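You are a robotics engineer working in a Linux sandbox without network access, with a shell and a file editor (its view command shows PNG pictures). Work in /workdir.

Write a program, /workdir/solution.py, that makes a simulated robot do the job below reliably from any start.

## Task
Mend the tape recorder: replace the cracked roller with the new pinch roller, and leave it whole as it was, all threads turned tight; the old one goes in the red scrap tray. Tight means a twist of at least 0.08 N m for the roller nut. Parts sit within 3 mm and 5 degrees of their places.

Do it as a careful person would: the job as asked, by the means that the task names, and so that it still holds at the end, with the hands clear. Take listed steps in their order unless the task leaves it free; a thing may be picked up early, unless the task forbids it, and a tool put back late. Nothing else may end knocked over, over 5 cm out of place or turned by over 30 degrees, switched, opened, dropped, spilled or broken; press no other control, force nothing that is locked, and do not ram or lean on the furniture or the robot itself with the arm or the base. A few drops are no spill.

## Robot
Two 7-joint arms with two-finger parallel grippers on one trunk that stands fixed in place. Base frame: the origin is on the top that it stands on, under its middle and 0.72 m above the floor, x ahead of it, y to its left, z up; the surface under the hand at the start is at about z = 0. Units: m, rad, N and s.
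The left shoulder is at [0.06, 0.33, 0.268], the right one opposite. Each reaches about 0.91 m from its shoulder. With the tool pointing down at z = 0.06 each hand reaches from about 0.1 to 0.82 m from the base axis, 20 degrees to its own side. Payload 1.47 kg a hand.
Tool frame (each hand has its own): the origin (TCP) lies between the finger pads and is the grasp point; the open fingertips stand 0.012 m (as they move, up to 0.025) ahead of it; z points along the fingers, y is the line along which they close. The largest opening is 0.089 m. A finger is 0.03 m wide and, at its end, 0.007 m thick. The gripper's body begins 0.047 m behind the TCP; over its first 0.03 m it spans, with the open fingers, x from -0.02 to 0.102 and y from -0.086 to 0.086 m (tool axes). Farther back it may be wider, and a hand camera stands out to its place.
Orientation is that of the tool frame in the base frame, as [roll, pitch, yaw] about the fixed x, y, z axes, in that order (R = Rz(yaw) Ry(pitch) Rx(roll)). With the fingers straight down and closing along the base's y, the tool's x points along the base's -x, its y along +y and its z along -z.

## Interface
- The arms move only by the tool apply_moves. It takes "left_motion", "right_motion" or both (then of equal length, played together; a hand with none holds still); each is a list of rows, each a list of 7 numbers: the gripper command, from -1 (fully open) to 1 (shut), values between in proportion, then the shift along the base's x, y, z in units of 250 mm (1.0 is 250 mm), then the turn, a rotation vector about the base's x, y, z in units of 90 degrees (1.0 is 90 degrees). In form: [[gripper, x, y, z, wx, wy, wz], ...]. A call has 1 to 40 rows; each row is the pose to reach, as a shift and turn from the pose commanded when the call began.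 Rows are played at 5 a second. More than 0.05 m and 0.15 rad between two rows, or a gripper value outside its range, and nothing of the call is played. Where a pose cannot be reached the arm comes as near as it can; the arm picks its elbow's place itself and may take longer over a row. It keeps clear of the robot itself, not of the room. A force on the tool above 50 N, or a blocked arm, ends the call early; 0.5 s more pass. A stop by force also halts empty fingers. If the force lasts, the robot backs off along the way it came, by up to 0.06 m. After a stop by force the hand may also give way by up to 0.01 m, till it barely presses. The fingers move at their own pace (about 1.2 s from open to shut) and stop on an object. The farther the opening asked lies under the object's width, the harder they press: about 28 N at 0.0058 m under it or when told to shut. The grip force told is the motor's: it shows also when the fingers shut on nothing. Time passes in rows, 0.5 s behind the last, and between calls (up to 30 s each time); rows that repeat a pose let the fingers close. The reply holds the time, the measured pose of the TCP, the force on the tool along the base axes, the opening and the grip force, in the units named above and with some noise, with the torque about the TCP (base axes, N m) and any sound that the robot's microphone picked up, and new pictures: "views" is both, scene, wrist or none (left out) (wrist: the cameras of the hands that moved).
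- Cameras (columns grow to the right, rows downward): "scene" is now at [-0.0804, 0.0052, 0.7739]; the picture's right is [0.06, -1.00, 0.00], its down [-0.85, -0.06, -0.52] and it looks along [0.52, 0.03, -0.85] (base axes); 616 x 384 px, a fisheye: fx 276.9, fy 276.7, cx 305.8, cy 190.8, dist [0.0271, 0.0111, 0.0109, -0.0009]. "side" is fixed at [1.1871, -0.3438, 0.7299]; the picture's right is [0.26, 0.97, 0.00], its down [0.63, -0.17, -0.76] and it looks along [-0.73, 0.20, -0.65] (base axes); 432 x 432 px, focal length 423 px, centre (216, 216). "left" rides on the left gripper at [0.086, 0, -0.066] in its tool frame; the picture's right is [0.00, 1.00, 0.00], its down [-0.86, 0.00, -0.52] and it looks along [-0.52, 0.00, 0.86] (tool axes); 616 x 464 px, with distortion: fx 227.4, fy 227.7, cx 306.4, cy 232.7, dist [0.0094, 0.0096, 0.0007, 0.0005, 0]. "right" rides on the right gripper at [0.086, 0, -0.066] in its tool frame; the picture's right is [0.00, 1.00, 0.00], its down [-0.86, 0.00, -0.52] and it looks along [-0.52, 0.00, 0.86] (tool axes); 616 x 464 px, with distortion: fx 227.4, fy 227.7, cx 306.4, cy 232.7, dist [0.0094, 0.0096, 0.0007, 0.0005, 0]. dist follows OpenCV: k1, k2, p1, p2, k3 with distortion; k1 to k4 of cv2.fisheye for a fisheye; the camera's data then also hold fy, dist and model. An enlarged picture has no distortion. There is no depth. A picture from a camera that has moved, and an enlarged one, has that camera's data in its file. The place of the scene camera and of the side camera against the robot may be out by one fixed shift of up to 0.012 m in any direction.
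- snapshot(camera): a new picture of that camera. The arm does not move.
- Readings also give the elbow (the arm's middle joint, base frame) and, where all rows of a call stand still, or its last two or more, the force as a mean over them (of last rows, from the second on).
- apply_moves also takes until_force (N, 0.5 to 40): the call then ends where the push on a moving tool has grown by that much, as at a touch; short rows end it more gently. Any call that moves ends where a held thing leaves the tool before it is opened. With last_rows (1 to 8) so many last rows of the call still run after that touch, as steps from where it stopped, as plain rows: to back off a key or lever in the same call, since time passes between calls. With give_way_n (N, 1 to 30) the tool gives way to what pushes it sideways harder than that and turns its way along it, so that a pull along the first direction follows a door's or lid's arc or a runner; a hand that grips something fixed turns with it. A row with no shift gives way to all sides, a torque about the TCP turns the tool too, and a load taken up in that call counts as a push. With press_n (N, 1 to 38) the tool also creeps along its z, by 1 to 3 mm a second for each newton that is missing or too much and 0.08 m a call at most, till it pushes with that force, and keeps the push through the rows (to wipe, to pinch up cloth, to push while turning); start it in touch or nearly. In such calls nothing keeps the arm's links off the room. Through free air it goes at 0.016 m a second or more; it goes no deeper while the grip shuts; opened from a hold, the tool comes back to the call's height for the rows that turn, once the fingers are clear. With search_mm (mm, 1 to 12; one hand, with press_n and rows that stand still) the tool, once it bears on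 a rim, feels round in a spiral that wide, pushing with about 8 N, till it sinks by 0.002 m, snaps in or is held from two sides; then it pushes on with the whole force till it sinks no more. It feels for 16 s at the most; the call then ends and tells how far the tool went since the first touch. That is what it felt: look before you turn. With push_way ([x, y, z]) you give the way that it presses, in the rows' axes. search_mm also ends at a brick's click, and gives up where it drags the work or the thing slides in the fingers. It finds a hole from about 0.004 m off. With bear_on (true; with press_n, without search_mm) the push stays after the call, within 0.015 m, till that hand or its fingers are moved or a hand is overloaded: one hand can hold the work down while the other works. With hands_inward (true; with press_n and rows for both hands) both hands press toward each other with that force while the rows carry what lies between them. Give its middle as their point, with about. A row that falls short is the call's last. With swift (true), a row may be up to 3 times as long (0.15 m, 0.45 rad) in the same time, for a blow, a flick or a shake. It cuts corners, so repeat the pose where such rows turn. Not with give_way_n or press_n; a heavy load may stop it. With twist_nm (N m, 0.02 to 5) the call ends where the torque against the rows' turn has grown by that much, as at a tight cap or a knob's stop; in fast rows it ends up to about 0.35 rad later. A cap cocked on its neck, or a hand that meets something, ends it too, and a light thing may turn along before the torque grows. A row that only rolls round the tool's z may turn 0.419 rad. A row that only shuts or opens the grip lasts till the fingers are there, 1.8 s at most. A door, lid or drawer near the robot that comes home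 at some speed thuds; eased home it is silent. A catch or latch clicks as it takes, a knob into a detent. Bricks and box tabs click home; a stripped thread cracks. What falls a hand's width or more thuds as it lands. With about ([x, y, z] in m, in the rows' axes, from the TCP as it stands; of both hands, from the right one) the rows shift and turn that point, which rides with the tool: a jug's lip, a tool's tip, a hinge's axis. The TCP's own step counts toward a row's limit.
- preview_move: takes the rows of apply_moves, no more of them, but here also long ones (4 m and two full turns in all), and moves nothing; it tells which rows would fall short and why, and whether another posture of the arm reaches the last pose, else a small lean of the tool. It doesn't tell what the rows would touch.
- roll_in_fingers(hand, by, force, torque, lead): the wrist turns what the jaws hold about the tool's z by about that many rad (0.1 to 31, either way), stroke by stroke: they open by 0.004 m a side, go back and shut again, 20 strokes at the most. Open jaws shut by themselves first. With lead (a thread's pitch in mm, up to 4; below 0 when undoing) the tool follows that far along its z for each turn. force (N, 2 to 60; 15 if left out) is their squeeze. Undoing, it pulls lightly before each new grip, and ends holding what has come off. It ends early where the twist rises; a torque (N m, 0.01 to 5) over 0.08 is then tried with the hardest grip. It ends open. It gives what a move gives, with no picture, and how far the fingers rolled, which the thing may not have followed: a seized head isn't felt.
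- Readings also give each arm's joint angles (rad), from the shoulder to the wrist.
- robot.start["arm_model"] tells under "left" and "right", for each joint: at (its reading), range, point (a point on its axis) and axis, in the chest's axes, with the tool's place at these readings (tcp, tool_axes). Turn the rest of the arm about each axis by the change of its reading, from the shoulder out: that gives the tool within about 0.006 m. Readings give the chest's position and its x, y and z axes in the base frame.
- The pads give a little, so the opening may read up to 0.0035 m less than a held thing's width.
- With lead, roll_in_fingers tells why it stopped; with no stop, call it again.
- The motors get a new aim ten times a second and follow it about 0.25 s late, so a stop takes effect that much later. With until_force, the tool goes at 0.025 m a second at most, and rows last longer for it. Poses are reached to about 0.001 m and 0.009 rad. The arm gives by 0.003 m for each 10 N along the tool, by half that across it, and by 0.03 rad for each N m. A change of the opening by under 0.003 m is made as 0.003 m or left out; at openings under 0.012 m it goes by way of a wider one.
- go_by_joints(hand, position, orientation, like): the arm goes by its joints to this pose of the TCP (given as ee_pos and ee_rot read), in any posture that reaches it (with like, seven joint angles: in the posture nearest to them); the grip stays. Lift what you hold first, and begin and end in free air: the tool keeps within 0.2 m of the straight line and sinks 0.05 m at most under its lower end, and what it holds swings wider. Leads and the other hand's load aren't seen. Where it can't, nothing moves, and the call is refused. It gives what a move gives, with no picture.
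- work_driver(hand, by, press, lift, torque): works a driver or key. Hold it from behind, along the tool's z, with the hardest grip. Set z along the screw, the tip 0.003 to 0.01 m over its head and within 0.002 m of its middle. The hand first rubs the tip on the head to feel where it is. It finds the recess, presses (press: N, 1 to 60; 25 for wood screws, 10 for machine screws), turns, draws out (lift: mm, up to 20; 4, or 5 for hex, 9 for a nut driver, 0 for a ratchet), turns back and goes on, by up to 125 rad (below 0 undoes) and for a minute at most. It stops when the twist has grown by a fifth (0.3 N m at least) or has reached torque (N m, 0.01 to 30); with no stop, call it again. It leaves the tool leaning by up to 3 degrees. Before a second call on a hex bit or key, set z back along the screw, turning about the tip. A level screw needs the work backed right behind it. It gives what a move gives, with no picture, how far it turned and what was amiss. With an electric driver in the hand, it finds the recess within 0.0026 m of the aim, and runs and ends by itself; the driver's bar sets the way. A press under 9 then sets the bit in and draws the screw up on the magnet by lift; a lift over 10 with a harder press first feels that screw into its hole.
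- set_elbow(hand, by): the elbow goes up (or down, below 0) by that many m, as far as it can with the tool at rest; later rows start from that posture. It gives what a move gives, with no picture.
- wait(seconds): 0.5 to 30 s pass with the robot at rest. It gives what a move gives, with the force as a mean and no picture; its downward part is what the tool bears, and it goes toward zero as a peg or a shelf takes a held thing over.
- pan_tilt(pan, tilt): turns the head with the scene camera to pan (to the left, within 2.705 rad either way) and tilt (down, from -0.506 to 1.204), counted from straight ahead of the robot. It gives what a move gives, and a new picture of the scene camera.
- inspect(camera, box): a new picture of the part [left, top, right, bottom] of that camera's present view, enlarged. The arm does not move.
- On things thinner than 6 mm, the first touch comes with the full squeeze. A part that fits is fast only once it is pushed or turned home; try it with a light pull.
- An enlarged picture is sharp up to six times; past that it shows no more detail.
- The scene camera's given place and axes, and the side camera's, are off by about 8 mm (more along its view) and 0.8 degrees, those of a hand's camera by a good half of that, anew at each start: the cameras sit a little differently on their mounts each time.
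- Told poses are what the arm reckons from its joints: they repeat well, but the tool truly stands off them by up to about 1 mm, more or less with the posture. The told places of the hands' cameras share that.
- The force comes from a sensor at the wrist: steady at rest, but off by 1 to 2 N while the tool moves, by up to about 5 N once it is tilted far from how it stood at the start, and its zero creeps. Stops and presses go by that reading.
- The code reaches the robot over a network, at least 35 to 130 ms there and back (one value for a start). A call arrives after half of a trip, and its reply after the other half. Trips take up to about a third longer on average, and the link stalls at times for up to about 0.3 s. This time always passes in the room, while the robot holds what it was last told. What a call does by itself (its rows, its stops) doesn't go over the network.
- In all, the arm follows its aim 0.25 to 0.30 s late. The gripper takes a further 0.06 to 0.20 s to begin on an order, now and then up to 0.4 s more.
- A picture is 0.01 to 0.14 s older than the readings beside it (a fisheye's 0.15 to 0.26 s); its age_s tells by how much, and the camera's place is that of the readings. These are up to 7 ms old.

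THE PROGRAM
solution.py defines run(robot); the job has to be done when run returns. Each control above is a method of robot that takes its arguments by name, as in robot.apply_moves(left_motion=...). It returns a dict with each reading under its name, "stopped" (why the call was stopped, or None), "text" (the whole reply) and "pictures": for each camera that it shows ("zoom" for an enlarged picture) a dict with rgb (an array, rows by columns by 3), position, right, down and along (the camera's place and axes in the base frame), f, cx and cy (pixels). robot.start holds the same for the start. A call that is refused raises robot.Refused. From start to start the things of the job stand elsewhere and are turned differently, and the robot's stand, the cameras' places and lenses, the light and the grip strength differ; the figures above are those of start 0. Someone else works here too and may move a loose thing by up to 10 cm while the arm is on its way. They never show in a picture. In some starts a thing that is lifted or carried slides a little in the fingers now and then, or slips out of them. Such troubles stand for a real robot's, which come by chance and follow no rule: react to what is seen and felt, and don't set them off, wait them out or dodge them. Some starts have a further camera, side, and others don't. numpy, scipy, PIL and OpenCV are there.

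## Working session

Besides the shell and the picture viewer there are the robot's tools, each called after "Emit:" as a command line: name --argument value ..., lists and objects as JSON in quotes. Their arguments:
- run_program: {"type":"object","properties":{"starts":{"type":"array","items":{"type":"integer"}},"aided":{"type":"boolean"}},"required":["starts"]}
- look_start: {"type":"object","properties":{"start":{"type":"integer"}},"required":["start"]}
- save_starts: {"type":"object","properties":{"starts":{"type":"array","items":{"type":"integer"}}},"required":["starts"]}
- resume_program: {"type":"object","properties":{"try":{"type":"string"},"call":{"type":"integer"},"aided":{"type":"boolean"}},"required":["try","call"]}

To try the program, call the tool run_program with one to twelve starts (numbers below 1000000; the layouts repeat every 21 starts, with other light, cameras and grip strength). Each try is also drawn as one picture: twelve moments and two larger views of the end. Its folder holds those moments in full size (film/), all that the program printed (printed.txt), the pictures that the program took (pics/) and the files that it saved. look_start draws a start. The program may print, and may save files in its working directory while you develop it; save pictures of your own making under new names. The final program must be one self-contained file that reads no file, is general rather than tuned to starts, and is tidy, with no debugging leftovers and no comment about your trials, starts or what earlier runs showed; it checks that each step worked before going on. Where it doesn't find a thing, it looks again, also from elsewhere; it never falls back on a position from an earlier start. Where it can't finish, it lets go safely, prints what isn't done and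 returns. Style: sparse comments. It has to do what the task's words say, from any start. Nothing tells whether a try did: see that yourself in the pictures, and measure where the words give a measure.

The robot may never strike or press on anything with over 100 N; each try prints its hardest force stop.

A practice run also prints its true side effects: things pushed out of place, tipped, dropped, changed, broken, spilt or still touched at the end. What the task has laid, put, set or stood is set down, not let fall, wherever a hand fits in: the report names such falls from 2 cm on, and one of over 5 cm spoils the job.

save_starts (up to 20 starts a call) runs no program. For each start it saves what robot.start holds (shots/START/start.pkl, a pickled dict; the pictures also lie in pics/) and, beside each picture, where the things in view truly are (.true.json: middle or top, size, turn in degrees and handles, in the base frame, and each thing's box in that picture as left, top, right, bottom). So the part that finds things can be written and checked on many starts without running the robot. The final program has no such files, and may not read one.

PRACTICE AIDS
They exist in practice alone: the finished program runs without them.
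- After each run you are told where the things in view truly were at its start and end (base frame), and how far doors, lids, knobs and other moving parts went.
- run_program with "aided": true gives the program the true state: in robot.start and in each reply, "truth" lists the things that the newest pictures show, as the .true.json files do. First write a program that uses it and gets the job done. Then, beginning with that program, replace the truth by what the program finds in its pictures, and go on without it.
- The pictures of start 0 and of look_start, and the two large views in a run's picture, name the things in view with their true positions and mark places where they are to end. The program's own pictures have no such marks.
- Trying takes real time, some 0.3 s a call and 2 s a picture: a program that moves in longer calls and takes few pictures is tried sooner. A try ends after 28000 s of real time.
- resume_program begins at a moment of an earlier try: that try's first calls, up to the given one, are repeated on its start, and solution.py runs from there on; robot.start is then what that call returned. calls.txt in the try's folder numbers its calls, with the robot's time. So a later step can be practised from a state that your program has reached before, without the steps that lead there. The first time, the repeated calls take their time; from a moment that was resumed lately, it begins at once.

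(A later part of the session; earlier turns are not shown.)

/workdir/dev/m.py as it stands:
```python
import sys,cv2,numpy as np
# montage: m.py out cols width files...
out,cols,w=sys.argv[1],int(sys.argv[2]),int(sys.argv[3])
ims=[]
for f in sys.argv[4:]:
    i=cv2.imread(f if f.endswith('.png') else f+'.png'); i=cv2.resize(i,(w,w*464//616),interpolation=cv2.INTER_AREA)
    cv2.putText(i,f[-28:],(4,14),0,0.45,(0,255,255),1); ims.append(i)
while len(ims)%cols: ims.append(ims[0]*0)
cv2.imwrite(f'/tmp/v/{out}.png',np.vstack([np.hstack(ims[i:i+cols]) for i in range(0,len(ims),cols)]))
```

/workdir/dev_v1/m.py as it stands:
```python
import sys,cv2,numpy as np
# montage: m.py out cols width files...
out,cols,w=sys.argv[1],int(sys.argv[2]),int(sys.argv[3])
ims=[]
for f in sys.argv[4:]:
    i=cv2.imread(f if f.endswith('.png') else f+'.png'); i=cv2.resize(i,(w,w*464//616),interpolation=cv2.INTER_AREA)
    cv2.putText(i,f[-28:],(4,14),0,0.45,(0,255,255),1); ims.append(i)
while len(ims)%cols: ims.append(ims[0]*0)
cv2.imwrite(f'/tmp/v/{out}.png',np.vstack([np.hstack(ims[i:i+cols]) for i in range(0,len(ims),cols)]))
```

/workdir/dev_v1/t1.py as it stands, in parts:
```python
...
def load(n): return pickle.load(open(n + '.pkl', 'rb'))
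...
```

```bash
cd /workdir; sed -n '100,215p' runs/024_start102/printed.txt | cut -c1-250
```

```text
  plan new roller p=[-215.   -59.9   36.2] yaw_r=-155 wrist=-27 tilt=0 crowd=0.43 extra=None cpu=0.3
   #86 t=323.4 appl 6  p=[-214.9  -59.6  163.5] F=[-0.1, -0.2, -0.1] Mz=0.0 gap=0.0411 j7=0.454 el=0.53 
   #87 t=324.9 appl 4  p=[-215.   -59.8   72. ] F=[0.1, -0.2, -0.2] Mz=0.0 gap=0.0411 j7=0.466 el=0.50 
  #88 confirm new roller guess [-215.   -59.9    8.5] -> [-215.1  -60.1    8.7] tilt 0.1 yaw -139.5 ['1.00', 95, 100, 97, '1.00', 95, 100, 97, -0.01]  ['T[-215.2  -59.1   14.3] 0']
   #89 t=326.0 appl 2  p=[-215.   -59.9   72.4] F=[0.1, -0.2, -0.4] Mz=0.0 gap=0.0411 j7=0.466 el=0.50 
   #90 t=328.6 appl 10 {'until_force': 5} p=[-215.3  -60.1   36.6] F=[0.0, -0.3, -0.1] Mz=0.0 gap=0.0411 j7=0.482 el=0.49 
   #91 t=330.7 appl 3  p=[-215.3  -60.1   36.5] F=[0.1, -0.4, -0.1] Mz=0.0 gap=0.0279 j7=0.482 el=0.49 
   #92 t=333.5 appl 11  p=[-215.2  -60.2   72.5] F=[0.3, -0.3, -0.7] Mz=-0.01 gap=0.0279 j7=0.473 el=0.50 
  plan new roller p=[ 35.9 -62.1 116.8] yaw_r=-105 wrist=-3 tilt=0 crowd=0.04 extra=None cpu=0.0
   #93 t=335.4 appl 11  p=[-125.   -60.8  163.9] F=[-0.1, -0.1, -0.3] Mz=0.0 gap=0.0 j7=0.288 el=0.55 ['heard: thud', 'stopped in row 6 (right hand): the held thing left the tool; the commanded pose is now the measured one']
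   #94 t=336.6 appl 3  p=[-125.   -60.8  163.8] F=[0.1, -0.1, -0.3] Mz=0.0 gap=0.0 j7=0.288 el=0.55 
   #95 t=338.6 appl 3  p=[-125.   -60.8  163.8] F=[0.1, -0.2, -0.4] Mz=0.0 gap=0.0407 j7=0.288 el=0.55 
setback: the new roller slipped out of the fingers
   #96 t=340.3 appl 3  p=[-125.1  -60.7  163.7] F=[0.0, -0.2, -0.4] Mz=0.0 gap=0.0469 j7=0.288 el=0.55 
   #97 t=341.3 appl 2  p=[-125.1  -60.7  163.7] F=[0.1, -0.2, -0.4] Mz=0.0 gap=0.0469 j7=0.288 el=0.55 
  #98 confirm new roller guess [-124.9  -60.8  136. ] -> None ['0.78', 25, 1, 9, '1.00', 6, 9, 6]  ['T[-205.4  -61.3   14.3] 0']
   #99 t=343.1 appl 5  p=[-124.8  -60.9  210.7] F=[0.1, -0.2, -0.4] Mz=0.0 gap=0.0469 j7=-0.005 el=0.55 
    sweep [(0.82, [-0.206, -0.063, 0.008]), (0.23, [-0.188, -0.066, 0.008]), (0.21, [-0.307, 0.1, 0.008])]
    sweep [(0.35, [-0.117, -0.089, 0.085]), (0.32, [-0.071, 0.047, 0.085])]
    sweep [(0.36, [0.072, -0.092, 0.102]), (0.35, [-0.062, -0.108, 0.102])]
  #101 confirm new roller guess [-205.8  -63.     8.3] -> [-205.6  -62.1    8.5] tilt 0.2 yaw -139.5 ['1.00', 96, 100, 98, '1.00', 95, 100, 97, -0.0]  ['T[-205.4  -61.3   14.3] 0']
  plan new roller p=[-205.6  -62.1   36.2] yaw_r=-170 wrist=-42 tilt=0 crowd=0.43 extra=None cpu=0.3
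   #102 t=346.8 appl 9  p=[-205.8  -62.2  162.9] F=[0.1, -0.3, -0.2] Mz=0.0 gap=0.0407 j7=0.723 el=0.53 
   #103 t=348.2 appl 4  p=[-205.8  -61.9   72. ] F=[0.2, -0.2, -0.2] Mz=0.0 gap=0.0407 j7=0.73 el=0.50 
  #104 confirm new roller guess [-205.6  -62.1    8.5] -> [-205.1  -62.6    8.8] tilt 0.1 yaw -139.5 ['1.00', 90, 100, 95, '1.00', 90, 100, 95, 0.0]  ['T[-205.4  -61.3   14.3] 0']
   #105 t=349.4 appl 2  p=[-205.3  -62.9   72.2] F=[0.0, -0.2, -0.3] Mz=0.0 gap=0.0407 j7=0.735 el=0.51 
   #106 t=351.8 appl 9 {'until_force': 5} p=[-205.2  -62.6   36.3] F=[0.0, -0.2, -0.2] Mz=0.0 gap=0.0407 j7=0.738 el=0.49 
   #107 t=353.4 appl 3  p=[-205.2  -62.6   36.4] F=[0.0, -0.4, 0.0] Mz=0.0 gap=0.0279 j7=0.738 el=0.49 
   #108 t=356.3 appl 11  p=[-204.8  -62.    72.5] F=[0.0, -0.3, -0.5] Mz=0.0 gap=0.0279 j7=0.733 el=0.51 
  plan new roller p=[ 36.  -62.1 116.6] yaw_r=-105 wrist=-2 tilt=0 crowd=0.05 extra=None cpu=0.0
   #109 t=359.6 appl 13  p=[ 36.2 -61.7 163.2] F=[-0.1, -0.1, -0.5] Mz=-0.01 gap=0.0279 j7=-0.003 el=0.56 
   #110 t=360.6 appl 2  p=[ 35.8 -62.8 149.8] F=[0.0, -0.4, -0.5] Mz=0.0 gap=0.0279 j7=0.007 el=0.56 
  #111 confirm new roller guess [ 35.9 -62.7 122.2] -> [ 35.9 -63.4 122. ] tilt 0.1 yaw -74.9 ['0.97', 82, 100, 93, '0.97', 82, 100, 93, '0.97', 82, 100, 93, '0.97', 82, 100, 93, 0.01] grip [ 0.5 -0.2 27.8] [-0.2 -0.2  0. ] ['T[ 35.7 -62.  128.3] 0']
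  #112 track [ 408.8 -147.5   -0.3] 139.51 [0.7, 0.79]
  #113 confirm new roller guess [ 36.  -63.6 122. ] -> [ 35.9 -63.5 122.2] tilt 0.1 yaw -74.8 ['0.97', 84, 100, 93, '0.97', 84, 100, 93, '0.97', 84, 100, 93, '0.97', 84, 100, 93, 0.02] grip [ 0.4 -0.1 27.6] [-0.2 -0.2  0. ] ['T[ 35.  -62.8 128.3] 0']
   #114 t=362.4 appl 2  p=[ 36.1 -61.3 144.5] F=[0.1, -0.2, -0.4] Mz=0.0 gap=0.0279 j7=0.007 el=0.56 
   #115 t=366.9 appl 38 {'until_force': 9} p=[ 36.1 -61.3 134.8] F=[-0.2, -0.7, 0.2] Mz=0.0 gap=0.0279 j7=0.014 el=0.56 
   #116 t=373.8 appl 3 {'press_n': 6, 'search_mm': 2} p=[ 36.6 -60.9 117.4] F=[0.5, -0.5, 0.5] Mz=-0.01 gap=0.0279 j7=0.045 el=0.56 ['the right tool went since the first touch: [-0.0008, -0.0002, -0.0174]', 'stopped in row 3 (right hand): it sank and
   #117 t=375.2 appl 3  p=[ 36.6 -60.9 117.4] F=[0.1, -0.3, -0.2] Mz=0.0 gap=0.0407 j7=0.045 el=0.56 
   #118 t=376.8 appl 5  p=[ 36.2 -60.9 162.8] F=[0.0, -0.4, -0.4] Mz=0.0 gap=0.0407 j7=0.014 el=0.56 
  #119 confirm new roller guess [ 36.3 -61.4  89.8] -> [ 36.  -61.7  89.6] tilt 0.0 yaw -139.5 ['1.00', 93, 77, 86, '1.00', 91, 77, 86, -0.01]  ['T[ 35.8 -60.8  95.3] 0']
done: fit the new roller
   #120 t=378.4 appl 4  p=[104.9 -40.  179.9] F=[-0.1, -0.4, -0.4] Mz=-0.01 gap=0.0407 j7=-0.065 el=0.57 
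  #121 confirm roller nut guess [104.9 -40.1  83. ] -> [105.1 -40.   82.5] tilt 0.6 yaw -139.5 ['1.00', 78, 100, 82, '1.00', 78, 100, 82]  ['T[104.8 -40.   89.3] 0']
  plan roller nut p=[105.1 -40.  110.4] yaw_r=-87 wrist=12 tilt=0 crowd=0.58 extra=None cpu=0.4
   #122 t=380.6 appl 4  p=[105.7 -40.  163.1] F=[0.1, -0.3, -0.3] Mz=0.0 gap=0.0348 j7=-0.195 el=0.57 
   #123 t=381.6 appl 2  p=[105.6 -39.9 146. ] F=[0.2, -0.3, -0.4] Mz=-0.01 gap=0.0348 j7=-0.194 el=0.56 
  #124 confirm roller nut guess [105.1 -40.   82.5] -> [105.4 -40.4  83. ] tilt 0.5 yaw -139.5 ['1.00', 82, 100, 86, '1.00', 82, 100, 87]  ['T[104.8 -40.   89.3] 0']
   #125 t=382.8 appl 2  p=[105.4 -39.8 146.9] F=[0.1, -0.2, -0.3] Mz=-0.01 gap=0.0348 j7=-0.206 el=0.56 
   #126 t=385.2 appl 9 {'until_force': 5} p=[105.  -40.9 111. ] F=[0.1, -0.3, -0.2] Mz=0.0 gap=0.0348 j7=-0.175 el=0.56 
   #127 t=387.1 appl 3  p=[105. -41. 111.] F=[0.1, -0.2, -0.2] Mz=0.0 gap=0.022 j7=-0.176 el=0.56 
   #128 t=389.9 appl 11  p=[104.8 -40.4 147.8] F=[-0.1, -0.3, -0.7] Mz=-0.01 gap=0.022 j7=-0.206 el=0.56 
  plan roller nut p=[ 35.5 -62.5 134.9] yaw_r=-97 wrist=10 tilt=0 crowd=0.08 extra=None cpu=0.1
   #129 t=391.4 appl 4  p=[ 35.2 -62.3 163.1] F=[0.0, -0.1, -0.4] Mz=-0.01 gap=0.0 j7=-0.136 el=0.56 ['stopped in row 4 (right hand): the held thing left the tool; the commanded pose is now the measured one']
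   #130 t=392.6 appl 3  p=[ 35.4 -62.2 163. ] F=[0.1, -0.3, -0.4] Mz=-0.01 gap=0.0 j7=-0.136 el=0.56 
   #131 t=394.9 appl 3  p=[ 35.4 -62.2 163. ] F=[0.0, -0.2, -0.4] Mz=-0.01 gap=0.0348 j7=-0.136 el=0.56 
setback: the roller nut slipped out of the fingers
   #132 t=396.3 appl 3  p=[ 35.4 -62.2 163. ] F=[0.0, -0.1, -0.4] Mz=-0.01 gap=0.0407 j7=-0.136 el=0.56 
   #133 t=397.4 appl 2  p=[ 35.4 -62.2 163. ] F=[0.0, -0.1, -0.3] Mz=-0.01 gap=0.0407 j7=-0.136 el=0.56 
  #134 confirm roller nut guess [ 35.8 -61.6 135. ] -> None ['1.00', 31, 10, 23, '1.00', 21, 21, 20]  ['T[  2.5 -69.5  92.3] 180']
   #135 t=399.2 appl 4  p=[ 35.4 -62.  210.3] F=[0.1, -0.4, -0.5] Mz=-0.01 gap=0.0407 j7=-0.024 el=0.56 
    sweep [(0.29, [0.208, -0.071, 0.008]), (0.28, [0.282, -0.161, 0.008]), (0.24, [0.263, -0.14, 0.008])]
    sweep [(0.95, [0.003, -0.07, 0.085]), (0.61, [-0.108, -0.089, 0.085])]
    sweep [(0.93, [0.005, -0.076, 0.102]), (0.58, [-0.097, -0.095, 0.102])]
  #137 confirm roller nut guess [  3.  -69.7  85. ] -> [  3.  -69.2  85.8] tilt 0.8 yaw -139.5 ['1.00', 87, 100, 87, '1.00', 82, 100, 86]  ['T[  2.5 -69.5  92.3] 180']
  plan roller nut p=[  3.  -69.2 113.7] yaw_r=-177 wrist=-67 tilt=0 crowd=1.37 extra=None cpu=1.0
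   #138 t=404.4 appl 12  p=[  2.8 -69.5 163.9] F=[0.0, -0.2, -0.5] Mz=-0.01 gap=0.0348 j7=1.213 el=0.56 
   #139 t=405.4 appl 2  p=[  2.6 -68.8 149.5] F=[-0.1, -0.3, -0.5] Mz=0.0 gap=0.0348 j7=1.218 el=0.56 
  #140 confirm roller nut guess [  3.  -69.2  85.8] -> [  3.7 -70.1  86.2] tilt 0.8 yaw -139.5 ['1.00', 92, 100, 94, '1.00', 92, 100, 94]  ['T[  2.5 -69.5  92.3] 180']
   #141 t=406.6 appl 2  p=[  4.5 -70.4 149.5] F=[0.2, -0.3, -0.5] Mz=-0.01 gap=0.0348 j7=1.227 el=0.56 
   #142 t=409.0 appl 9 {'until_force': 5} p=[  3.7 -69.9 114.2] F=[0.1, -0.2, -0.6] Mz=0.0 gap=0.0348 j7=1.248 el=0.55 
   #143 t=410.8 appl 3  p=[  3.7 -69.9 114.3] F=[0.1, -0.3, -0.4] Mz=0.0 gap=0.022 j7=1.239 el=0.55 
   #144 t=413.7 appl 11  p=[  3.2 -70.  150. ] F=[0.0, -0.3, -0.7] Mz=0.0 gap=0.022 j7=1.216 el=0.56 
  plan roller nut p=[ 35.9 -62.  135.1] yaw_r=-105 wrist=-1 tilt=0 crowd=0.07 extra=None cpu=0.1
   #145 t=416.8 appl 12  p=[ 35.8 -62.5 164.2] F=[0.0, -0.4, -0.8] Mz=-0.01 gap=0.022 j7=-0.007 el=0.56 
   #146 t=417.8 appl 2  p=[ 35.7 -61.7 149.8] F=[0.1, -0.4, -0.6] Mz=-0.01 gap=0.022 j7=0.0 el=0.56 
  #147 confirm roller nut guess [ 36.  -61.8 121.7] -> [ 35.8 -62.4 121.9] tilt 0.5 yaw -67.6 ['1.00', 95, 100, 96, '1.00', 95, 100, 96, '1.00', 95, 100, 96, '1.00', 95, 100, 96] grip [ 0.5 -0.1 27.8] [-0.  -0.6  0. ] ['T[ 35.7 -62.2 128.3] 180']
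  #148 track [ 408.8 -147.5   -0.2] 139.51 [0.7, 0.8]
  #149 confirm roller nut guess [ 35.9 -62.4 121.9] -> [ 35.8 -62.5 121.9] tilt 0.5 yaw -67.6 ['1.00', 96, 100, 96, '1.00', 96, 100, 96, '1.00', 96, 100, 96, '1.00', 96, 100, 96] grip [ 0.6 -0.  27.8] [ 0.  -0.5  0. ] ['T[ 35.8 -62.2 128.2] 180']
   #150 t=419.8 appl 2  p=[ 36.6 -61.2 144.5] F=[0.1, -0.3, -0.7] Mz=-0.01 gap=0.022 j7=0.019 el=0.56 
   #151 t=423.4 appl 15 {'until_force': 9} p=[ 36.5 -60.4 135. ] F=[-4.4, -2.7, 5.2] Mz=-0.02 gap=0.022 j7=0.014 el=0.56 
   #152 t=425.2 appl 3  p=[ 36.6 -60.3 135. ] F=[0.1, -0.3, -0.3] Mz=-0.01 gap=0.0348 j7=0.014 el=0.56 
  #153 confirm roller nut guess [ 36.3 -61.2 107.2] -> [ 36.1 -61.4 106.6] tilt 0.4 yaw -139.5 ['1.00', 87, 100, 91, '1.00', 81, 100, 88]  ['T[ 35.9 -60.8 113.2] 180']
   #154 t=426.4 appl 2  p=[ 35.3 -61.3 134.9] F=[0.1, -0.3, -0.3] Mz=-0.01 gap=0.0348 j7=0.019 el=0.56 
   #155 t=489.5 roll  {'by': 31, 'lead': 0.8, 'force': 20, 'torque': 0.12} p=[ 36.  -61.3 132.3] F=[0.1, 0.0, -0.7] Mz=-0.01 gap=0.0328 j7=2.63 el=0.56 ['fingers rolled: 18.326', 'strokes: 7']
  #156 confirm roller nut guess [ 36.1 -61.4 106.6] -> [ 36.4 -62.6 104.3] tilt 0.5 yaw 0.0 ['1.00', 84, 96, 89, '1.00', 84, 100, 90]  ['T[ 35.9 -60.8 110.2] 180']
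   #157 t=490.6 appl 2  p=[ 36.7 -62.3 132.8] F=[0.0, -0.3, -0.5] Mz=-0.01 gap=0.0328 j7=2.618 el=0.56 
   #158 t=551.4 roll  {'by': 31, 'lead': 0.8, 'force': 20, 'torque': 0.12} p=[ 36.  -61.2 129.4] F=[0.2, -0.3, -0.4] Mz=0.0 gap=0.0328 j7=2.625 el=0.56 ['fingers rolled: 15.708', 'strokes: 6']
  #159 confirm roller nut guess [ 36.4 -62.6 104.3] -> [ 36.4 -62.7 102.2] tilt 0.5 yaw -139.5 ['1.00', 87, 96, 91, '1.00', 87, 96, 91]  ['T[ 35.9 -60.8 108.2] 180']
   #160 t=552.8 appl 2  p=[ 36.  -62.8 130.5] F=[0.1, 0.0, -0.5] Mz=-0.01 gap=0.0328 j7=2.611 el=0.56 
   #161 t=586.8 roll  {'by': 31, 'lead': 0.8, 'force': 20, 'torque': 0.12} p=[ 36.2 -61.7 129.5] F=[0.0, -0.1, -0.6] Mz=-0.01 gap=0.0337 j7=-0.981 el=0.56 ['fingers rolled: 3.718', 'strokes: 4', 'stopped: the twist at the wrist rose to the torque ask
  #162 confirm roller nut guess [ 36.4 -62.7 102.2] -> [ 35.5 -61.9 102.1] tilt 0.4 yaw -139.5 ['1.00', 87, 100, 88, '1.00', 85, 100, 88]  ['T[ 35.9 -60.8 108.2] 180']
   #163 t=588.0 appl 2  p=[ 35.3 -62.3 130.1] F=[0.1, -0.2, -0.6] Mz=-0.01 gap=0.0337 j7=-0.983 el=0.56 
   #164 t=589.8 appl 3  p=[ 36.  -61.8 130.1] F=[-2.8, -0.4, -0.1] Mz=-0.06 gap=0.0216 j7=-0.981 el=0.56 
   #165 t=590.6 appl 1  p=[ 36.  -61.8 130.1] F=[-2.6, -0.4, -0.1] Mz=-0.08 gap=0.0216 j7=-0.981 el=0.56 
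   #166 t=591.5 appl 1  p=[ 36.  -61.8 130.1] F=[-2.6, -0.3, -0.3] Mz=-0.11 gap=0.0216 j7=-0.981 el=0.56 
   #167 t=592.3 appl 1  p=[ 36.1 -61.9 130.1] F=[-2.9, -0.5, 0.3] Mz=0.0 gap=0.0216 j7=-0.97 el=0.56 
   #168 t=593.1 appl 1  p=[ 36.  -61.8 130.1] F=[-3.1, -0.9, 0.5] Mz=0.07 gap=0.0216 j7=-0.963 el=0.56 
   #169 t=594.0 appl 1  p=[ 36.  -61.8 130.1] F=[-3.2, -0.9, 0.5] Mz=0.03 gap=0.0216 j7=-0.963 el=0.56 
   #170 t=594.8 appl 1  p=[ 36.  -61.8 130.1] F=[-0.8, -0.6, -0.5] Mz=0.07 gap=0.0216 j7=-0.956 el=0.56 
   #171 t=595.7 appl 1  p=[ 35.9 -61.9 130.1] F=[-2.7, -1.1, 0.4] Mz=0.08 gap=0.0216 j7=-0.951 el=0.56 
   #172 t=596.5 appl 1  p=[ 35.9 -61.9 130.1] F=[-2.4, -0.9, 0.2] Mz=0.03 gap=0.0216 j7=-0.949 el=0.56 
   #173 t=597.3 appl 1  p=[ 36.  -61.8 130.1] F=[-0.4, -0.4, -0.6] Mz=0.05 gap=0.0216 j7=-0.942 el=0.56 
   #174 t=598.1 appl 1  p=[ 35.9 -61.8 130.1] F=[-0.3, -0.5, -0.5] Mz=0.03 gap=0.0216 j7=-0.934 el=0.56 
   #175 t=599.0 appl 1  p=[ 35.9 -61.8 130.1] F=[-0.4, -0.6, -0.7] Mz=-0.01 gap=0.0216 j7=-0.932 el=0.56 
   #176 t=599.8 appl 1  p=[ 35.9 -61.8 130.1] F=[-0.1, -0.5, -0.5] Mz=0.09 gap=0.0216 j7=-0.927 el=0.56 
   #177 t=600.6 appl 1  p=[ 35.9 -61.8 130.1] F=[-2.8, -1.0, 0.4] Mz=0.08 gap=0.0211 j7=-0.922 el=0.56 
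   #178 t=601.5 appl 1  p=[ 35.9 -61.8 130.1] F=[-0.7, -0.8, -0.3] Mz=0.06 gap=0.0211 j7=-0.915 el=0.56 
   #179 t=602.3 appl 1  p=[ 35.9 -61.8 130.1] F=[-0.5, -0.5, -0.4] Mz=0.06 gap=0.0211 j7=-0.913 el=0.56 
   #180 t=603.2 appl 1  p=[ 36.  -61.7 130.1] F=[-0.4, -0.6, -0.6] Mz=0.04 gap=0.0211 j7=-0.906 el=0.56 
   #181 t=604.0 appl 1  p=[ 35.9 -61.8 130. ] F=[-2.8, -0.9, 0.3] Mz=0.07 gap=0.0211 j7=-0.902 el=0.56 
   #182 t=604.8 appl 1  p=[ 35.8 -61.8 130. ] F=[-0.8, -0.7, -0.5] Mz=0.1 gap=0.0211 j7=-0.897 el=0.56 
   #183 t=605.6 appl 1  p=[ 35.8 -61.8 130. ] F=[-0.5, -0.3, -0.5] Mz=0.04 gap=0.0211 j7=-0.894 el=0.56 
   #184 t=606.5 appl 1  p=[ 35.9 -61.7 130. ] F=[-0.4, -0.5, -0.4] Mz=0.09 gap=0.0211 j7=-0.888 el=0.56 
   #185 t=607.3 appl 1  p=[ 35.9 -61.7 130. ] F=[-0.1, -0.4, -0.6] Mz=0.1 gap=0.0211 j7=-0.881 el=0.56 
   #186 t=608.1 appl 1  p=[ 35.9 -61.8 130. ] F=[-0.2, -0.4, -0.5] Mz=0.1 gap=0.0211 j7=-0.874 el=0.56 
```

```bash
cd /workdir; sed -n '155,225p' runs/024_start110/printed.txt | cut -c1-300
```

```text
done: screw the roller nut tight
   #136 t=550.0 appl 9  p=[245.   74.8 180.3] F=[0.3, 0.6, 0.1] Mz=0.0 gap=0.0345 j7=-0.342 el=0.49 
  #137 confirm head cover guess [244.6  74.7   8.3] -> [245.   75.5   7.8] tilt 0.8 yaw -0.1 ['1.00', 100, 89, 96, '1.00', 100, 89, 96]  ['T[245.4  74.6  26.2] 0']
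  plan head cover p=[245.   75.5  46.4] yaw_r=180 wrist=-70 tilt=0 crowd=0.06 extra=None cpu=0.0
   #138 t=554.3 appl 14  p=[244.7  75.2 162.8] F=[0.2, 0.4, 0.3] Mz=0.01 gap=0.0717 j7=0.965 el=0.45 
   #139 t=555.7 appl 4  p=[245.2  75.9  82.3] F=[0.2, 0.3, 0.3] Mz=0.01 gap=0.0717 j7=0.918 el=0.48 
  #140 confirm head cover guess [245.   75.5   7.8] -> [244.8  75.3   8.7] tilt 0.4 yaw 0.0 ['1.00', 100, 84, 94, '1.00', 100, 84, 94]  ['T[245.4  74.6  26.2] 0']
   #141 t=557.0 appl 2  p=[244.8  74.4  83.6] F=[0.2, 0.3, 0.2] Mz=0.01 gap=0.0717 j7=0.916 el=0.48 
   #142 t=560.0 appl 10 {'until_force': 5} p=[244.7  75.2  47.5] F=[0.3, 0.3, 0.3] Mz=0.02 gap=0.0717 j7=1.096 el=0.54 
   #143 t=561.8 appl 3  p=[244.8  75.2  47.4] F=[0.2, 0.1, 1.2] Mz=0.02 gap=0.0528 j7=1.096 el=0.54 
   #144 t=564.7 appl 11  p=[244.8  75.8  83.2] F=[0.2, 0.2, -0.1] Mz=0.01 gap=0.0528 j7=1.103 el=0.52 
  plan head cover p=[  0.  -58.1 121.8] yaw_r=180 wrist=-31 tilt=0 crowd=0.00 extra=None cpu=0.0
   #145 t=567.5 appl 11  p=[ -0.7 -58.4 171.5] F=[0.0, 0.2, -0.1] Mz=0.01 gap=0.0528 j7=1.004 el=0.56 
   #146 t=568.5 appl 2  p=[  0.9 -57.6 162.2] F=[0.1, 0.4, -0.1] Mz=0.0 gap=0.0528 j7=1.011 el=0.56 
  #147 confirm head cover guess [  0.9 -57.5 123.5] -> [  1.3 -57.5 123.3] tilt 0.1 yaw 0.2 ['1.00', 91, 81, 88, '1.00', 91, 81, 88, '1.00', 91, 81, 88, '1.00', 91, 81, 88] grip [-0.4  0.1 38.9] [-0.1  0.2  0. ] ['T[  1.3 -58.4 141.2] 0']
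  #148 track [ 431.9 -169.6   -0.4] 150.63 [0.37, 0.79]
   #149 t=570.1 appl 2  p=[ -0.4 -57.5 157.9] F=[0.1, 0.3, -0.2] Mz=0.0 gap=0.0528 j7=1.012 el=0.56 
   #150 t=575.5 appl 26 {'until_force': 4} p=[ -0.7 -58.1 128.3] F=[0.1, 0.4, 1.0] Mz=0.0 gap=0.0528 j7=1.054 el=0.56 
setback: the cover does not go over the heads
   #151 t=576.7 appl 3  p=[ -0.5 -58.3 172.1] F=[0.0, 0.3, -0.1] Mz=0.01 gap=0.0528 j7=1.011 el=0.56 
  plan head cover p=[245.5  75.   46.9] yaw_r=-0 wrist=90 tilt=0 crowd=0.00 extra=0.0 cpu=0.0
   #152 t=581.4 appl 20  p=[202.9  51.8 172. ] F=[0.2, 0.4, 0.0] Mz=0.01 gap=0.0528 j7=-1.36 el=0.53 
   #153 t=583.0 appl 5  p=[245.8  74.9 172.1] F=[0.2, 0.1, -0.2] Mz=0.01 gap=0.0528 j7=-1.73 el=0.51 
   #154 t=584.4 appl 4  p=[245.6  75.9  76.9] F=[0.1, 0.3, -0.2] Mz=0.01 gap=0.0528 j7=-1.728 el=0.55 
  #155 confirm head cover guess [245.2  75.9  37.9] -> [244.5  75.3  33.6] tilt 0.6 yaw -179.9 ['0.92', 95, 84, 91, '0.92', 95, 84, 91, '0.92', 95, 84, 91, '0.88', 67, 80, 72] grip [-1.   0.6 43.2] [-0.3 -0.4  0. ] ['T[245.4  75.4  51.4] 0']
   #156 t=585.9 appl 2  p=[245.6  75.4  76.1] F=[0.1, 0.3, -0.1] Mz=0.01 gap=0.0528 j7=-1.737 el=0.55 
   #157 t=590.2 appl 25 {'until_force': 3} p=[245.3  74.7  52.4] F=[0.2, 0.3, 0.4] Mz=0.01 gap=0.0528 j7=-1.74 el=0.56 
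   #158 t=592.0 appl 3  p=[245.3  74.7  52.4] F=[0.0, 0.3, 0.0] Mz=0.0 gap=0.0711 j7=-1.74 el=0.56 
   #159 t=593.7 appl 5  p=[245.2  75.7  97.3] F=[0.2, 0.4, 0.1] Mz=0.0 gap=0.0711 j7=-1.738 el=0.54 
  #160 confirm head cover guess [244.6  74.1   9.1] -> [244.6  74.6   8.7] tilt 0.4 yaw -179.9 ['1.00', 100, 81, 93, '1.00', 100, 81, 93]  ['T[245.1  74.1  26.4] 0']
   #161 t=595.5 appl 3  p=[245.3  75.7  97.2] F=[0.1, 0.4, 0.1] Mz=0.0 gap=0.0771 j7=-1.738 el=0.54 
   #162 t=596.8 appl 3  p=[245.5  75.9 163.9] F=[0.1, 0.0, 0.1] Mz=0.0 gap=0.0771 j7=-1.731 el=0.51 
  #163 confirm head cover guess [244.6  74.6   8.7] -> [244.6  74.7   8.5] tilt 0.3 yaw -179.9 ['1.00', 100, 86, 94, '1.00', 100, 86, 94]  ['T[245.1  74.1  26.4] 0']
  plan head cover p=[244.6  74.7  47.1] yaw_r=0 wrist=100 tilt=0 crowd=0.00 extra=None cpu=0.0
   #164 t=598.5 appl 4  p=[244.6  74.3  83. ] F=[0.1, 0.3, 0.3] Mz=0.0 gap=0.0711 j7=-1.723 el=0.55 
  #165 confirm head cover guess [244.6  74.7   8.5] -> [244.6  74.7   8.4] tilt 0.5 yaw -179.9 ['1.00', 100, 77, 91, '1.00', 100, 77, 91]  ['T[245.1  74.1  26.4] 0']
   #166 t=599.8 appl 2  p=[244.6  74.3  83. ] F=[0.1, 0.2, 0.3] Mz=0.0 gap=0.0711 j7=-1.724 el=0.55 
   #167 t=602.2 appl 9 {'until_force': 5} p=[244.7  74.4  46.9] F=[0.2, 0.4, 0.1] Mz=0.0 gap=0.0711 j7=-1.719 el=0.56 
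   #168 t=604.0 appl 3  p=[245.   74.4  46.8] F=[0.3, 0.4, 0.3] Mz=0.01 gap=0.0531 j7=-1.726 el=0.56 
   #169 t=606.9 appl 11  p=[244.8  74.8  83.4] F=[0.2, 0.1, -0.4] Mz=0.0 gap=0.0531 j7=-1.728 el=0.55 
  plan head cover p=[ -0.3 -57.7 121.4] yaw_r=-180 wrist=-48 tilt=0 crowd=0.00 extra=None cpu=0.0
   #170 t=611.5 appl 20  p=[ 63.6 -23.8 171.7] F=[0.1, 0.3, -0.4] Mz=-0.01 gap=0.0531 j7=0.168 el=0.56 
   #171 t=613.6 appl 7  p=[ -0.4 -57.9 171.5] F=[0.2, 0.3, -0.3] Mz=0.0 gap=0.0531 j7=1.005 el=0.56 
   #172 t=614.6 appl 2  p=[  0.3 -57.1 160.8] F=[0.0, 0.3, -0.2] Mz=0.0 gap=0.0531 j7=1.0 el=0.56 
  #173 confirm head cover guess [  0.7 -57.5 122.4] -> [ -0.4 -57.1 122.9] tilt 0.2 yaw 0.1 ['1.00', 84, 81, 84, '1.00', 84, 81, 84, '1.00', 84, 81, 84, '1.00', 84, 81, 84] grip [ 0.7  0.2 37.9] [-0.1 -0.1  0. ] ['T[  0.3 -57.9 140.4] 0']
  #174 track [ 431.9 -169.6   -0.4] 150.67 [0.37, 0.8]
   #175 t=616.3 appl 2  p=[  1.1 -58.7 157.2] F=[0.0, 0.3, -0.3] Mz=0.01 gap=0.0531 j7=1.009 el=0.56 
   #176 t=622.1 appl 26 {'until_force': 4} p=[  0.4 -58.5 123.1] F=[0.1, -0.2, 0.9] Mz=0.0 gap=0.0531 j7=1.049 el=0.55 
   #177 t=623.4 appl 3  p=[  0.3 -58.5 122.9] F=[-1.4, -1.1, 4.5] Mz=0.0 gap=0.0531 j7=1.047 el=0.55 
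   #178 t=624.6 appl 3  p=[  0.3 -58.5 122.9] F=[-0.7, -1.4, 6.1] Mz=0.0 gap=0.0531 j7=1.047 el=0.55 
   #179 t=625.9 appl 3  p=[  0.3 -58.6 122.8] F=[-2.4, -2.2, 10.1] Mz=0.0 gap=0.0531 j7=1.049 el=0.55 
   #180 t=627.1 appl 3  p=[  0.1 -58.6 122.8] F=[-4.2, -1.8, 14.0] Mz=-0.03 gap=0.0531 j7=1.047 el=0.55 
   #181 t=628.3 appl 3  p=[  0.  -58.7 122.7] F=[-4.1, -2.3, 17.4] Mz=-0.02 gap=0.0531 j7=1.049 el=0.55 
   #182 t=629.6 appl 3  p=[  0.  -58.7 122.6] F=[-5.1, -2.7, 19.4] Mz=-0.04 gap=0.0531 j7=1.051 el=0.55 
   #183 t=631.0 appl 3  p=[  0.6 -58.  121.7] F=[-5.7, -3.8, 21.6] Mz=-0.05 gap=0.0531 j7=1.051 el=0.55 ['heard: snap']
   #184 t=632.6 appl 5  p=[  0.5 -57.9 121.7] F=[2.8, 0.5, -0.2] Mz=0.01 gap=0.0531 j7=1.051 el=0.56 
   #185 t=634.3 appl 3  p=[  1.2 -57.4 121.7] F=[0.1, 0.1, 0.3] Mz=0.0 gap=0.0711 j7=1.051 el=0.56 
   #186 t=635.9 appl 5  p=[  1.  -58.  171.8] F=[0.1, 0.0, 0.1] Mz=0.0 gap=0.0711 j7=1.005 el=0.56 
  #187 track [ 432.4 -169.5   -0. ] 150.57 [0.82, 0.84]
  #188 confirm head cover guess [ -0.4 -57.8  83.8] -> [  0.1 -57.9  83.1] tilt 0.6 yaw 0.0 ['1.00', 90, 81, 87, '1.00', 90, 81, 87]  ['T[  0.4 -58.9 101. ] 0']
done: press the head cover on
   #189 t=639.6 appl 13  p=[-40.2 219.5 400.2] F=[0.3, 0.0, 0.3] Mz=0.0 gap=0.0711 j7=0.024 el=0.54 
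real 1054
                                                                                                                                                                                                                                                                                                            
```

```bash
cd /workdir; sed -n '215,235p' runs/024_start102/printed.txt | cut -c1-250; for d in runs/02[234]_*; do echo -n "$d: "; awk '/twist at the wrist/{f=1} /done: screw/{f=0} f' $d/printed.txt | grep -E "rolled|gap=0.02" | sed -E "s/.*rolled: ([0-9.]*).*/R\1/; s/.*Mz=([-0-9.]*).*/\1/" | tr '\n' ' '; echo; done; ls runs/024_start102/pics | grep zoom.png | tr '\n' ' '
```

```text
   #186 t=608.1 appl 1  p=[ 35.9 -61.8 130. ] F=[-0.2, -0.4, -0.5] Mz=0.1 gap=0.0211 j7=-0.874 el=0.56 
   #187 t=609.0 appl 1  p=[ 35.9 -61.8 130. ] F=[-0.1, -0.4, -0.4] Mz=0.08 gap=0.0211 j7=-0.874 el=0.56 
   #188 t=609.8 appl 1  p=[ 35.9 -61.8 130. ] F=[-0.2, -0.4, -0.5] Mz=0.1 gap=0.0211 j7=-0.867 el=0.56 
   #189 t=610.6 appl 1  p=[ 35.9 -61.8 129.9] F=[0.0, -0.3, -0.4] Mz=0.11 gap=0.0211 j7=-0.862 el=0.56 
   #190 t=612.2 appl 3  p=[ 35.9 -61.7 129.9] F=[-0.2, -0.2, -0.6] Mz=-0.01 gap=0.0343 j7=-0.853 el=0.56 
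   #191 t=613.7 appl 4  p=[ 35.6 -62.  170.1] F=[0.0, -0.2, -0.5] Mz=-0.01 gap=0.0343 j7=-0.876 el=0.56 
done: screw the roller nut tight
   #192 t=616.1 appl 9  p=[245.   74.8 179.7] F=[0.0, -0.2, -0.6] Mz=-0.01 gap=0.0343 j7=-0.307 el=0.53 
  #193 confirm head cover guess [245.2  74.5   7.7] -> [244.8  75.    7.4] tilt 0.7 yaw 180.0 ['1.00', 100, 89, 96, '1.00', 100, 89, 96]  ['T[244.5  75.3  26.2] 0']
  plan head cover p=[244.8  75.   46. ] yaw_r=-0 wrist=89 tilt=0 crowd=0.00 extra=None cpu=0.0
   #194 t=619.7 appl 11  p=[245.2  74.9 162.8] F=[-0.1, -0.5, -0.7] Mz=-0.01 gap=0.0715 j7=-1.415 el=0.55 
   #195 t=621.2 appl 4  p=[245.6  75.   82.6] F=[-0.2, -0.1, -0.7] Mz=0.0 gap=0.0715 j7=-1.388 el=0.56 
  #196 confirm head cover guess [244.8  75.    7.4] -> [244.9  74.3   8.1] tilt 0.1 yaw 179.9 ['1.00', 100, 71, 89, '1.00', 100, 71, 89]  ['T[244.5  75.3  26.2] 0']
   #197 t=622.4 appl 2  p=[244.6  74.2  82.3] F=[-0.2, 0.0, -0.5] Mz=-0.01 gap=0.0715 j7=-1.381 el=0.56 
   #198 t=624.9 appl 9 {'until_force': 5} p=[244.8  74.2  46.4] F=[-0.2, -0.1, -0.5] Mz=0.0 gap=0.0715 j7=-1.34 el=0.57 
   #199 t=626.7 appl 3  p=[244.7  74.1  46.6] F=[-0.1, -0.1, -0.4] Mz=0.0 gap=0.0528 j7=-1.34 el=0.57 
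   #200 t=629.3 appl 10  p=[245.2  73.6  83. ] F=[-0.2, -0.3, -0.9] Mz=-0.01 gap=0.0528 j7=-1.379 el=0.56 
  plan head cover p=[  0.2 -57.8 121.5] yaw_r=180 wrist=-63 tilt=0 crowd=0.00 extra=None cpu=0.0
   #201 t=634.0 appl 20  p=[ 63.6 -23.7 171.3] F=[-0.1, -0.1, -0.7] Mz=-0.01 gap=0.0528 j7=0.452 el=0.56 
   #202 t=636.0 appl 7  p=[ -0.1 -57.8 171.6] F=[-0.3, -0.1, -0.9] Mz=-0.01 gap=0.0528 j7=1.234 el=0.56 
   #203 t=637.0 appl 2  p=[  0.4 -57.7 161.4] F=[-0.3, -0.2, -0.8] Mz=-0.01 gap=0.0528 j7=1.241 el=0.56 
runs/022_start0: R2.426 0.0 -0.01 0.13 
runs/022_start12: R2.793 0.0 0.1 0.09 0.12 0.11 0.13 
runs/022_start13: R3.875 0.02 0.02 0.14 
runs/022_start18: R3.595 -0.02 -0.02 0.09 0.05 0.12 
runs/022_start3: R4.241 0.02 0.02 0.16 
runs/022_start5: R3.194 -0.01 -0.01 0.12 
runs/022_start8: R3.176 0.01 0.15 
runs/022_start9: R3.857 -0.03 -0.02 0.09 0.11 
runs/023_start10: R4.957 0.02 0.02 0.14 
runs/023_start14: R2.793 0.01 0.12 
runs/023_start15: R1.484 0.04 0.05 0.24 
runs/023_start16: R4.206 -0.01 0.0 0.11 
runs/023_start17: R4.067 0.01 0.14 
runs/023_start19: R4.468 -0.01 -0.01 0.13 
runs/023_start2: R4.049 -0.01 0.12 
runs/023_start20: R4.503 0.01 0.15 
runs/023_start21: R2.461 -0.02 -0.02 0.1 
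runs/023_start4: R2.758 0.01 0.01 0.13 
runs/023_start6: R4.032 0.01 0.01 0.13 
runs/023_start7: R4.468 0.0 0.13 
runs/024_start100: R3.787 -0.01 0.11 
runs/024_start101: R3.368 0.0 0.12 
runs/024_start102: R3.718 -0.06 -0.08 -0.11 0.0 0.07 0.03 0.07 0.08 0.03 0.05 0.03 -0.01 0.09 0.08 0.06 0.06 0.04 0.07 0.1 0.04 0.09 0.1 0.1 0.08 0.1 0.11 
runs/024_start103: R4.503 0.01 0.14 
runs/024_start104: R4.538 0.03 0.04 0.16 
runs/024_start105: R2.443 0.0 0.01 0.09 0.1 0.12 
runs/024_start106: R4.503 0.02 0.02 0.16 
runs/024_start107: R4.032 -0.02 -0.02 0.12 
runs/024_start108: R4.503 0.02 0.02 0.03 0.16 
runs/024_start109: R2.81 0.0 0.0 0.11 0.11 0.13 
runs/024_start110: R0.541 0.01 0.01 0.13 
runs/024_start111: R4.503 -0.01 0.14 
050_zoom.png 052_zoom.png 058_zoom.png 062_zoom.png 066_zoom.png 070_zoom.png 076_zoom.png 080_zoom.png 082_zoom.png 092_zoom.png 097_zoom.png 099_zoom.png 103_zoom.png 106_zoom.png 117_zoom.png 120_zoom.png 123_zoom.png 131_zoom.png 133_zoom.png 139_zoom.png 141_zoom.png 145_zoom.png 155_zoom.png 158_zoom.png 162_zoom.png 169_zoom.png 171_zoom.png 175_zoom.png 180_zoom.png 184_zoom.png 188_zoom.png 
```

```bash
cd /workdir; P=runs/024_start102/pics; for f in $P/1[3-7]*zoom.json; do echo -n "$f "; python3 -c "import json,sys; d=json.load(open('$f')); print(d['position'])"; done; python3 dev/m.py a 2 616 $P/141_zoom $P/162_zoom $P/145_zoom $P/171_zoom
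```

```text
runs/024_start102/pics/131_zoom.json [0.4935, -0.027, 0.2163]
runs/024_start102/pics/133_zoom.json [0.4935, -0.0271, 0.2165]
runs/024_start102/pics/139_zoom.json [0.4916, -0.0275, 0.2296]
runs/024_start102/pics/141_zoom.json [0.4174, 0.0117, 0.2458]
runs/024_start102/pics/145_zoom.json [0.4072, 0.0212, 0.2121]
runs/024_start102/pics/155_zoom.json [0.4868, -0.0186, 0.2292]
runs/024_start102/pics/158_zoom.json [0.4935, -0.0282, 0.2768]
runs/024_start102/pics/162_zoom.json [0.5207, -0.1456, 0.2155]
runs/024_start102/pics/169_zoom.json [0.4931, -0.0282, 0.2165]
runs/024_start102/pics/171_zoom.json [0.4932, -0.0282, 0.2166]
runs/024_start102/pics/175_zoom.json [0.4915, -0.0288, 0.202]
```

View /tmp/v/a.png

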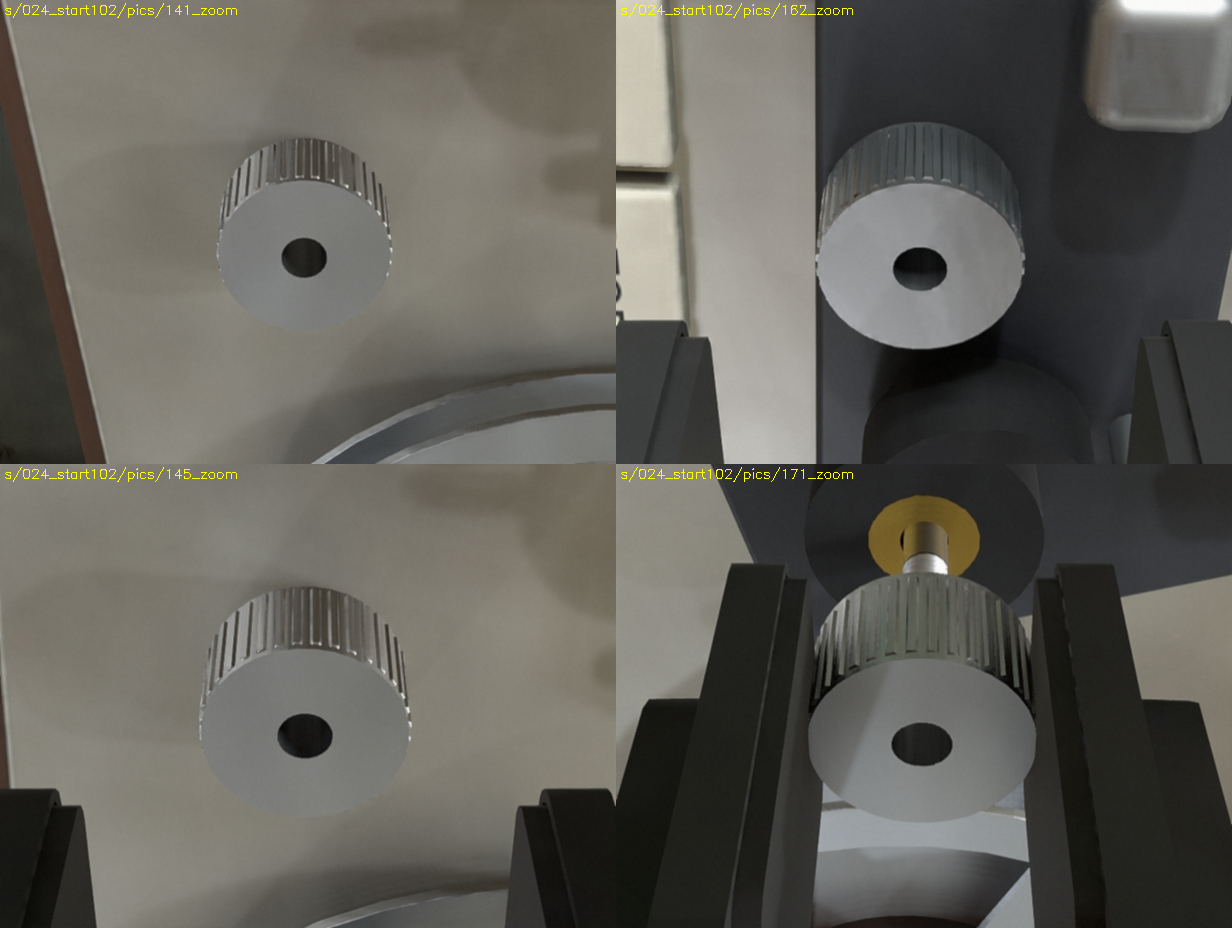

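```bash
cd /workdir; sed -n 160,166p runs/024_start102/calls.txt; cat > solution.py <<'E'
import numpy as np
def run(robot):
    side='right'
    def show(r,tag):
        t=[(x['name'],x.get('turn'),x.get('centre')) for x in (r['truth']['things'] if isinstance(r.get('truth'),dict) else r.get('truth') or []) if 'nut' in x['name']]
        print(tag,r['time_s'],'M',r[side+'_moment'],'F',r[side+'_wrist_force'],'gap',r[side+'_finger_gap'],r[side+'_grasp_force'],'j7',r[side+'_joint angles'][6],'rot',r[side+'_ee_rot'][2],r.get('heard'),r['stopped'],t)
    r=robot.apply_moves(right_motion=[[1,0,0,0,0,0,0]]*4,views='wrist'); print(r['text']); print([x for x in (r['truth']['things'] if isinstance(r.get('truth'),dict) else r.get('truth')) if 'nut' in x['name']]); show(r,'shut')
    for i in range(70):
        step=0.01 if i<30 else 0.03
        r=robot.apply_moves(right_motion=[[1,0,0,0,0,0,-step/(np.pi/2)]],views='wrist' if i%5==0 else 'none'); show(r,i)
        if i%5==0:
            r=robot.wait(seconds=1); show(r,'   wait')
        if 'crack' in r['text']: break
    print(' '*4000)
E
```

```text
160 552.8 s apply_moves
161 586.8 s roll_in_fingers
162 586.9 s inspect
163 588.0 s apply_moves
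164 589.8 s apply_moves
165 590.6 s apply_moves
166 591.5 s apply_moves
```

Emit:
resume_program --try "024_start102" --call 163 --aided true

```text
start 102: the program ran to its end; ended at 671 s after 85 calls; force stops 0; side effects: reel nut is still touched; picture: runs/025_start102/film.png
truly, at the start (base frame, m): tape recorder middle [0.408, -0.149, 0.061], turned 140.0 degrees; pinch roller middle [0.611, -0.242, 0.014], turned 140.0 degrees; head cover middle [0.446, -0.104, 0.101], turned 140.0 degrees; red scrap tray inside top [0.248, 0.041, 0.012], turned 140.0 degrees; recorder leaflet middle [0.295, -0.461, 0.107], turned 119.0 degrees; repair board middle [0.408, -0.149, 0.004], turned 140.0 degrees; red scrap tray middle [0.248, 0.041, 0.019], turned 140.0 degrees
truly, at the end (base frame, m): tape recorder middle [0.409, -0.148, 0.061], turned 140.0 degrees; pinch roller middle [0.421, -0.078, 0.095], turned -120.0 degrees; roller nut middle [0.421, -0.078, 0.108], turned 58.0 degrees; head cover middle [0.174, -0.046, 0.026], turned -41.0 degrees; cracked roller middle [0.248, 0.043, 0.018], turned 159.0 degrees; red scrap tray inside top [0.248, 0.041, 0.012], turned 140.0 degrees; repair board middle [0.409, -0.148, 0.004], turned 140.0 degrees; red scrap tray middle [0.248, 0.041, 0.019], turned 140.0 degrees; recorder leaflet middle [0.295, -0.461, 0.107], turned 119.0 degrees
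```

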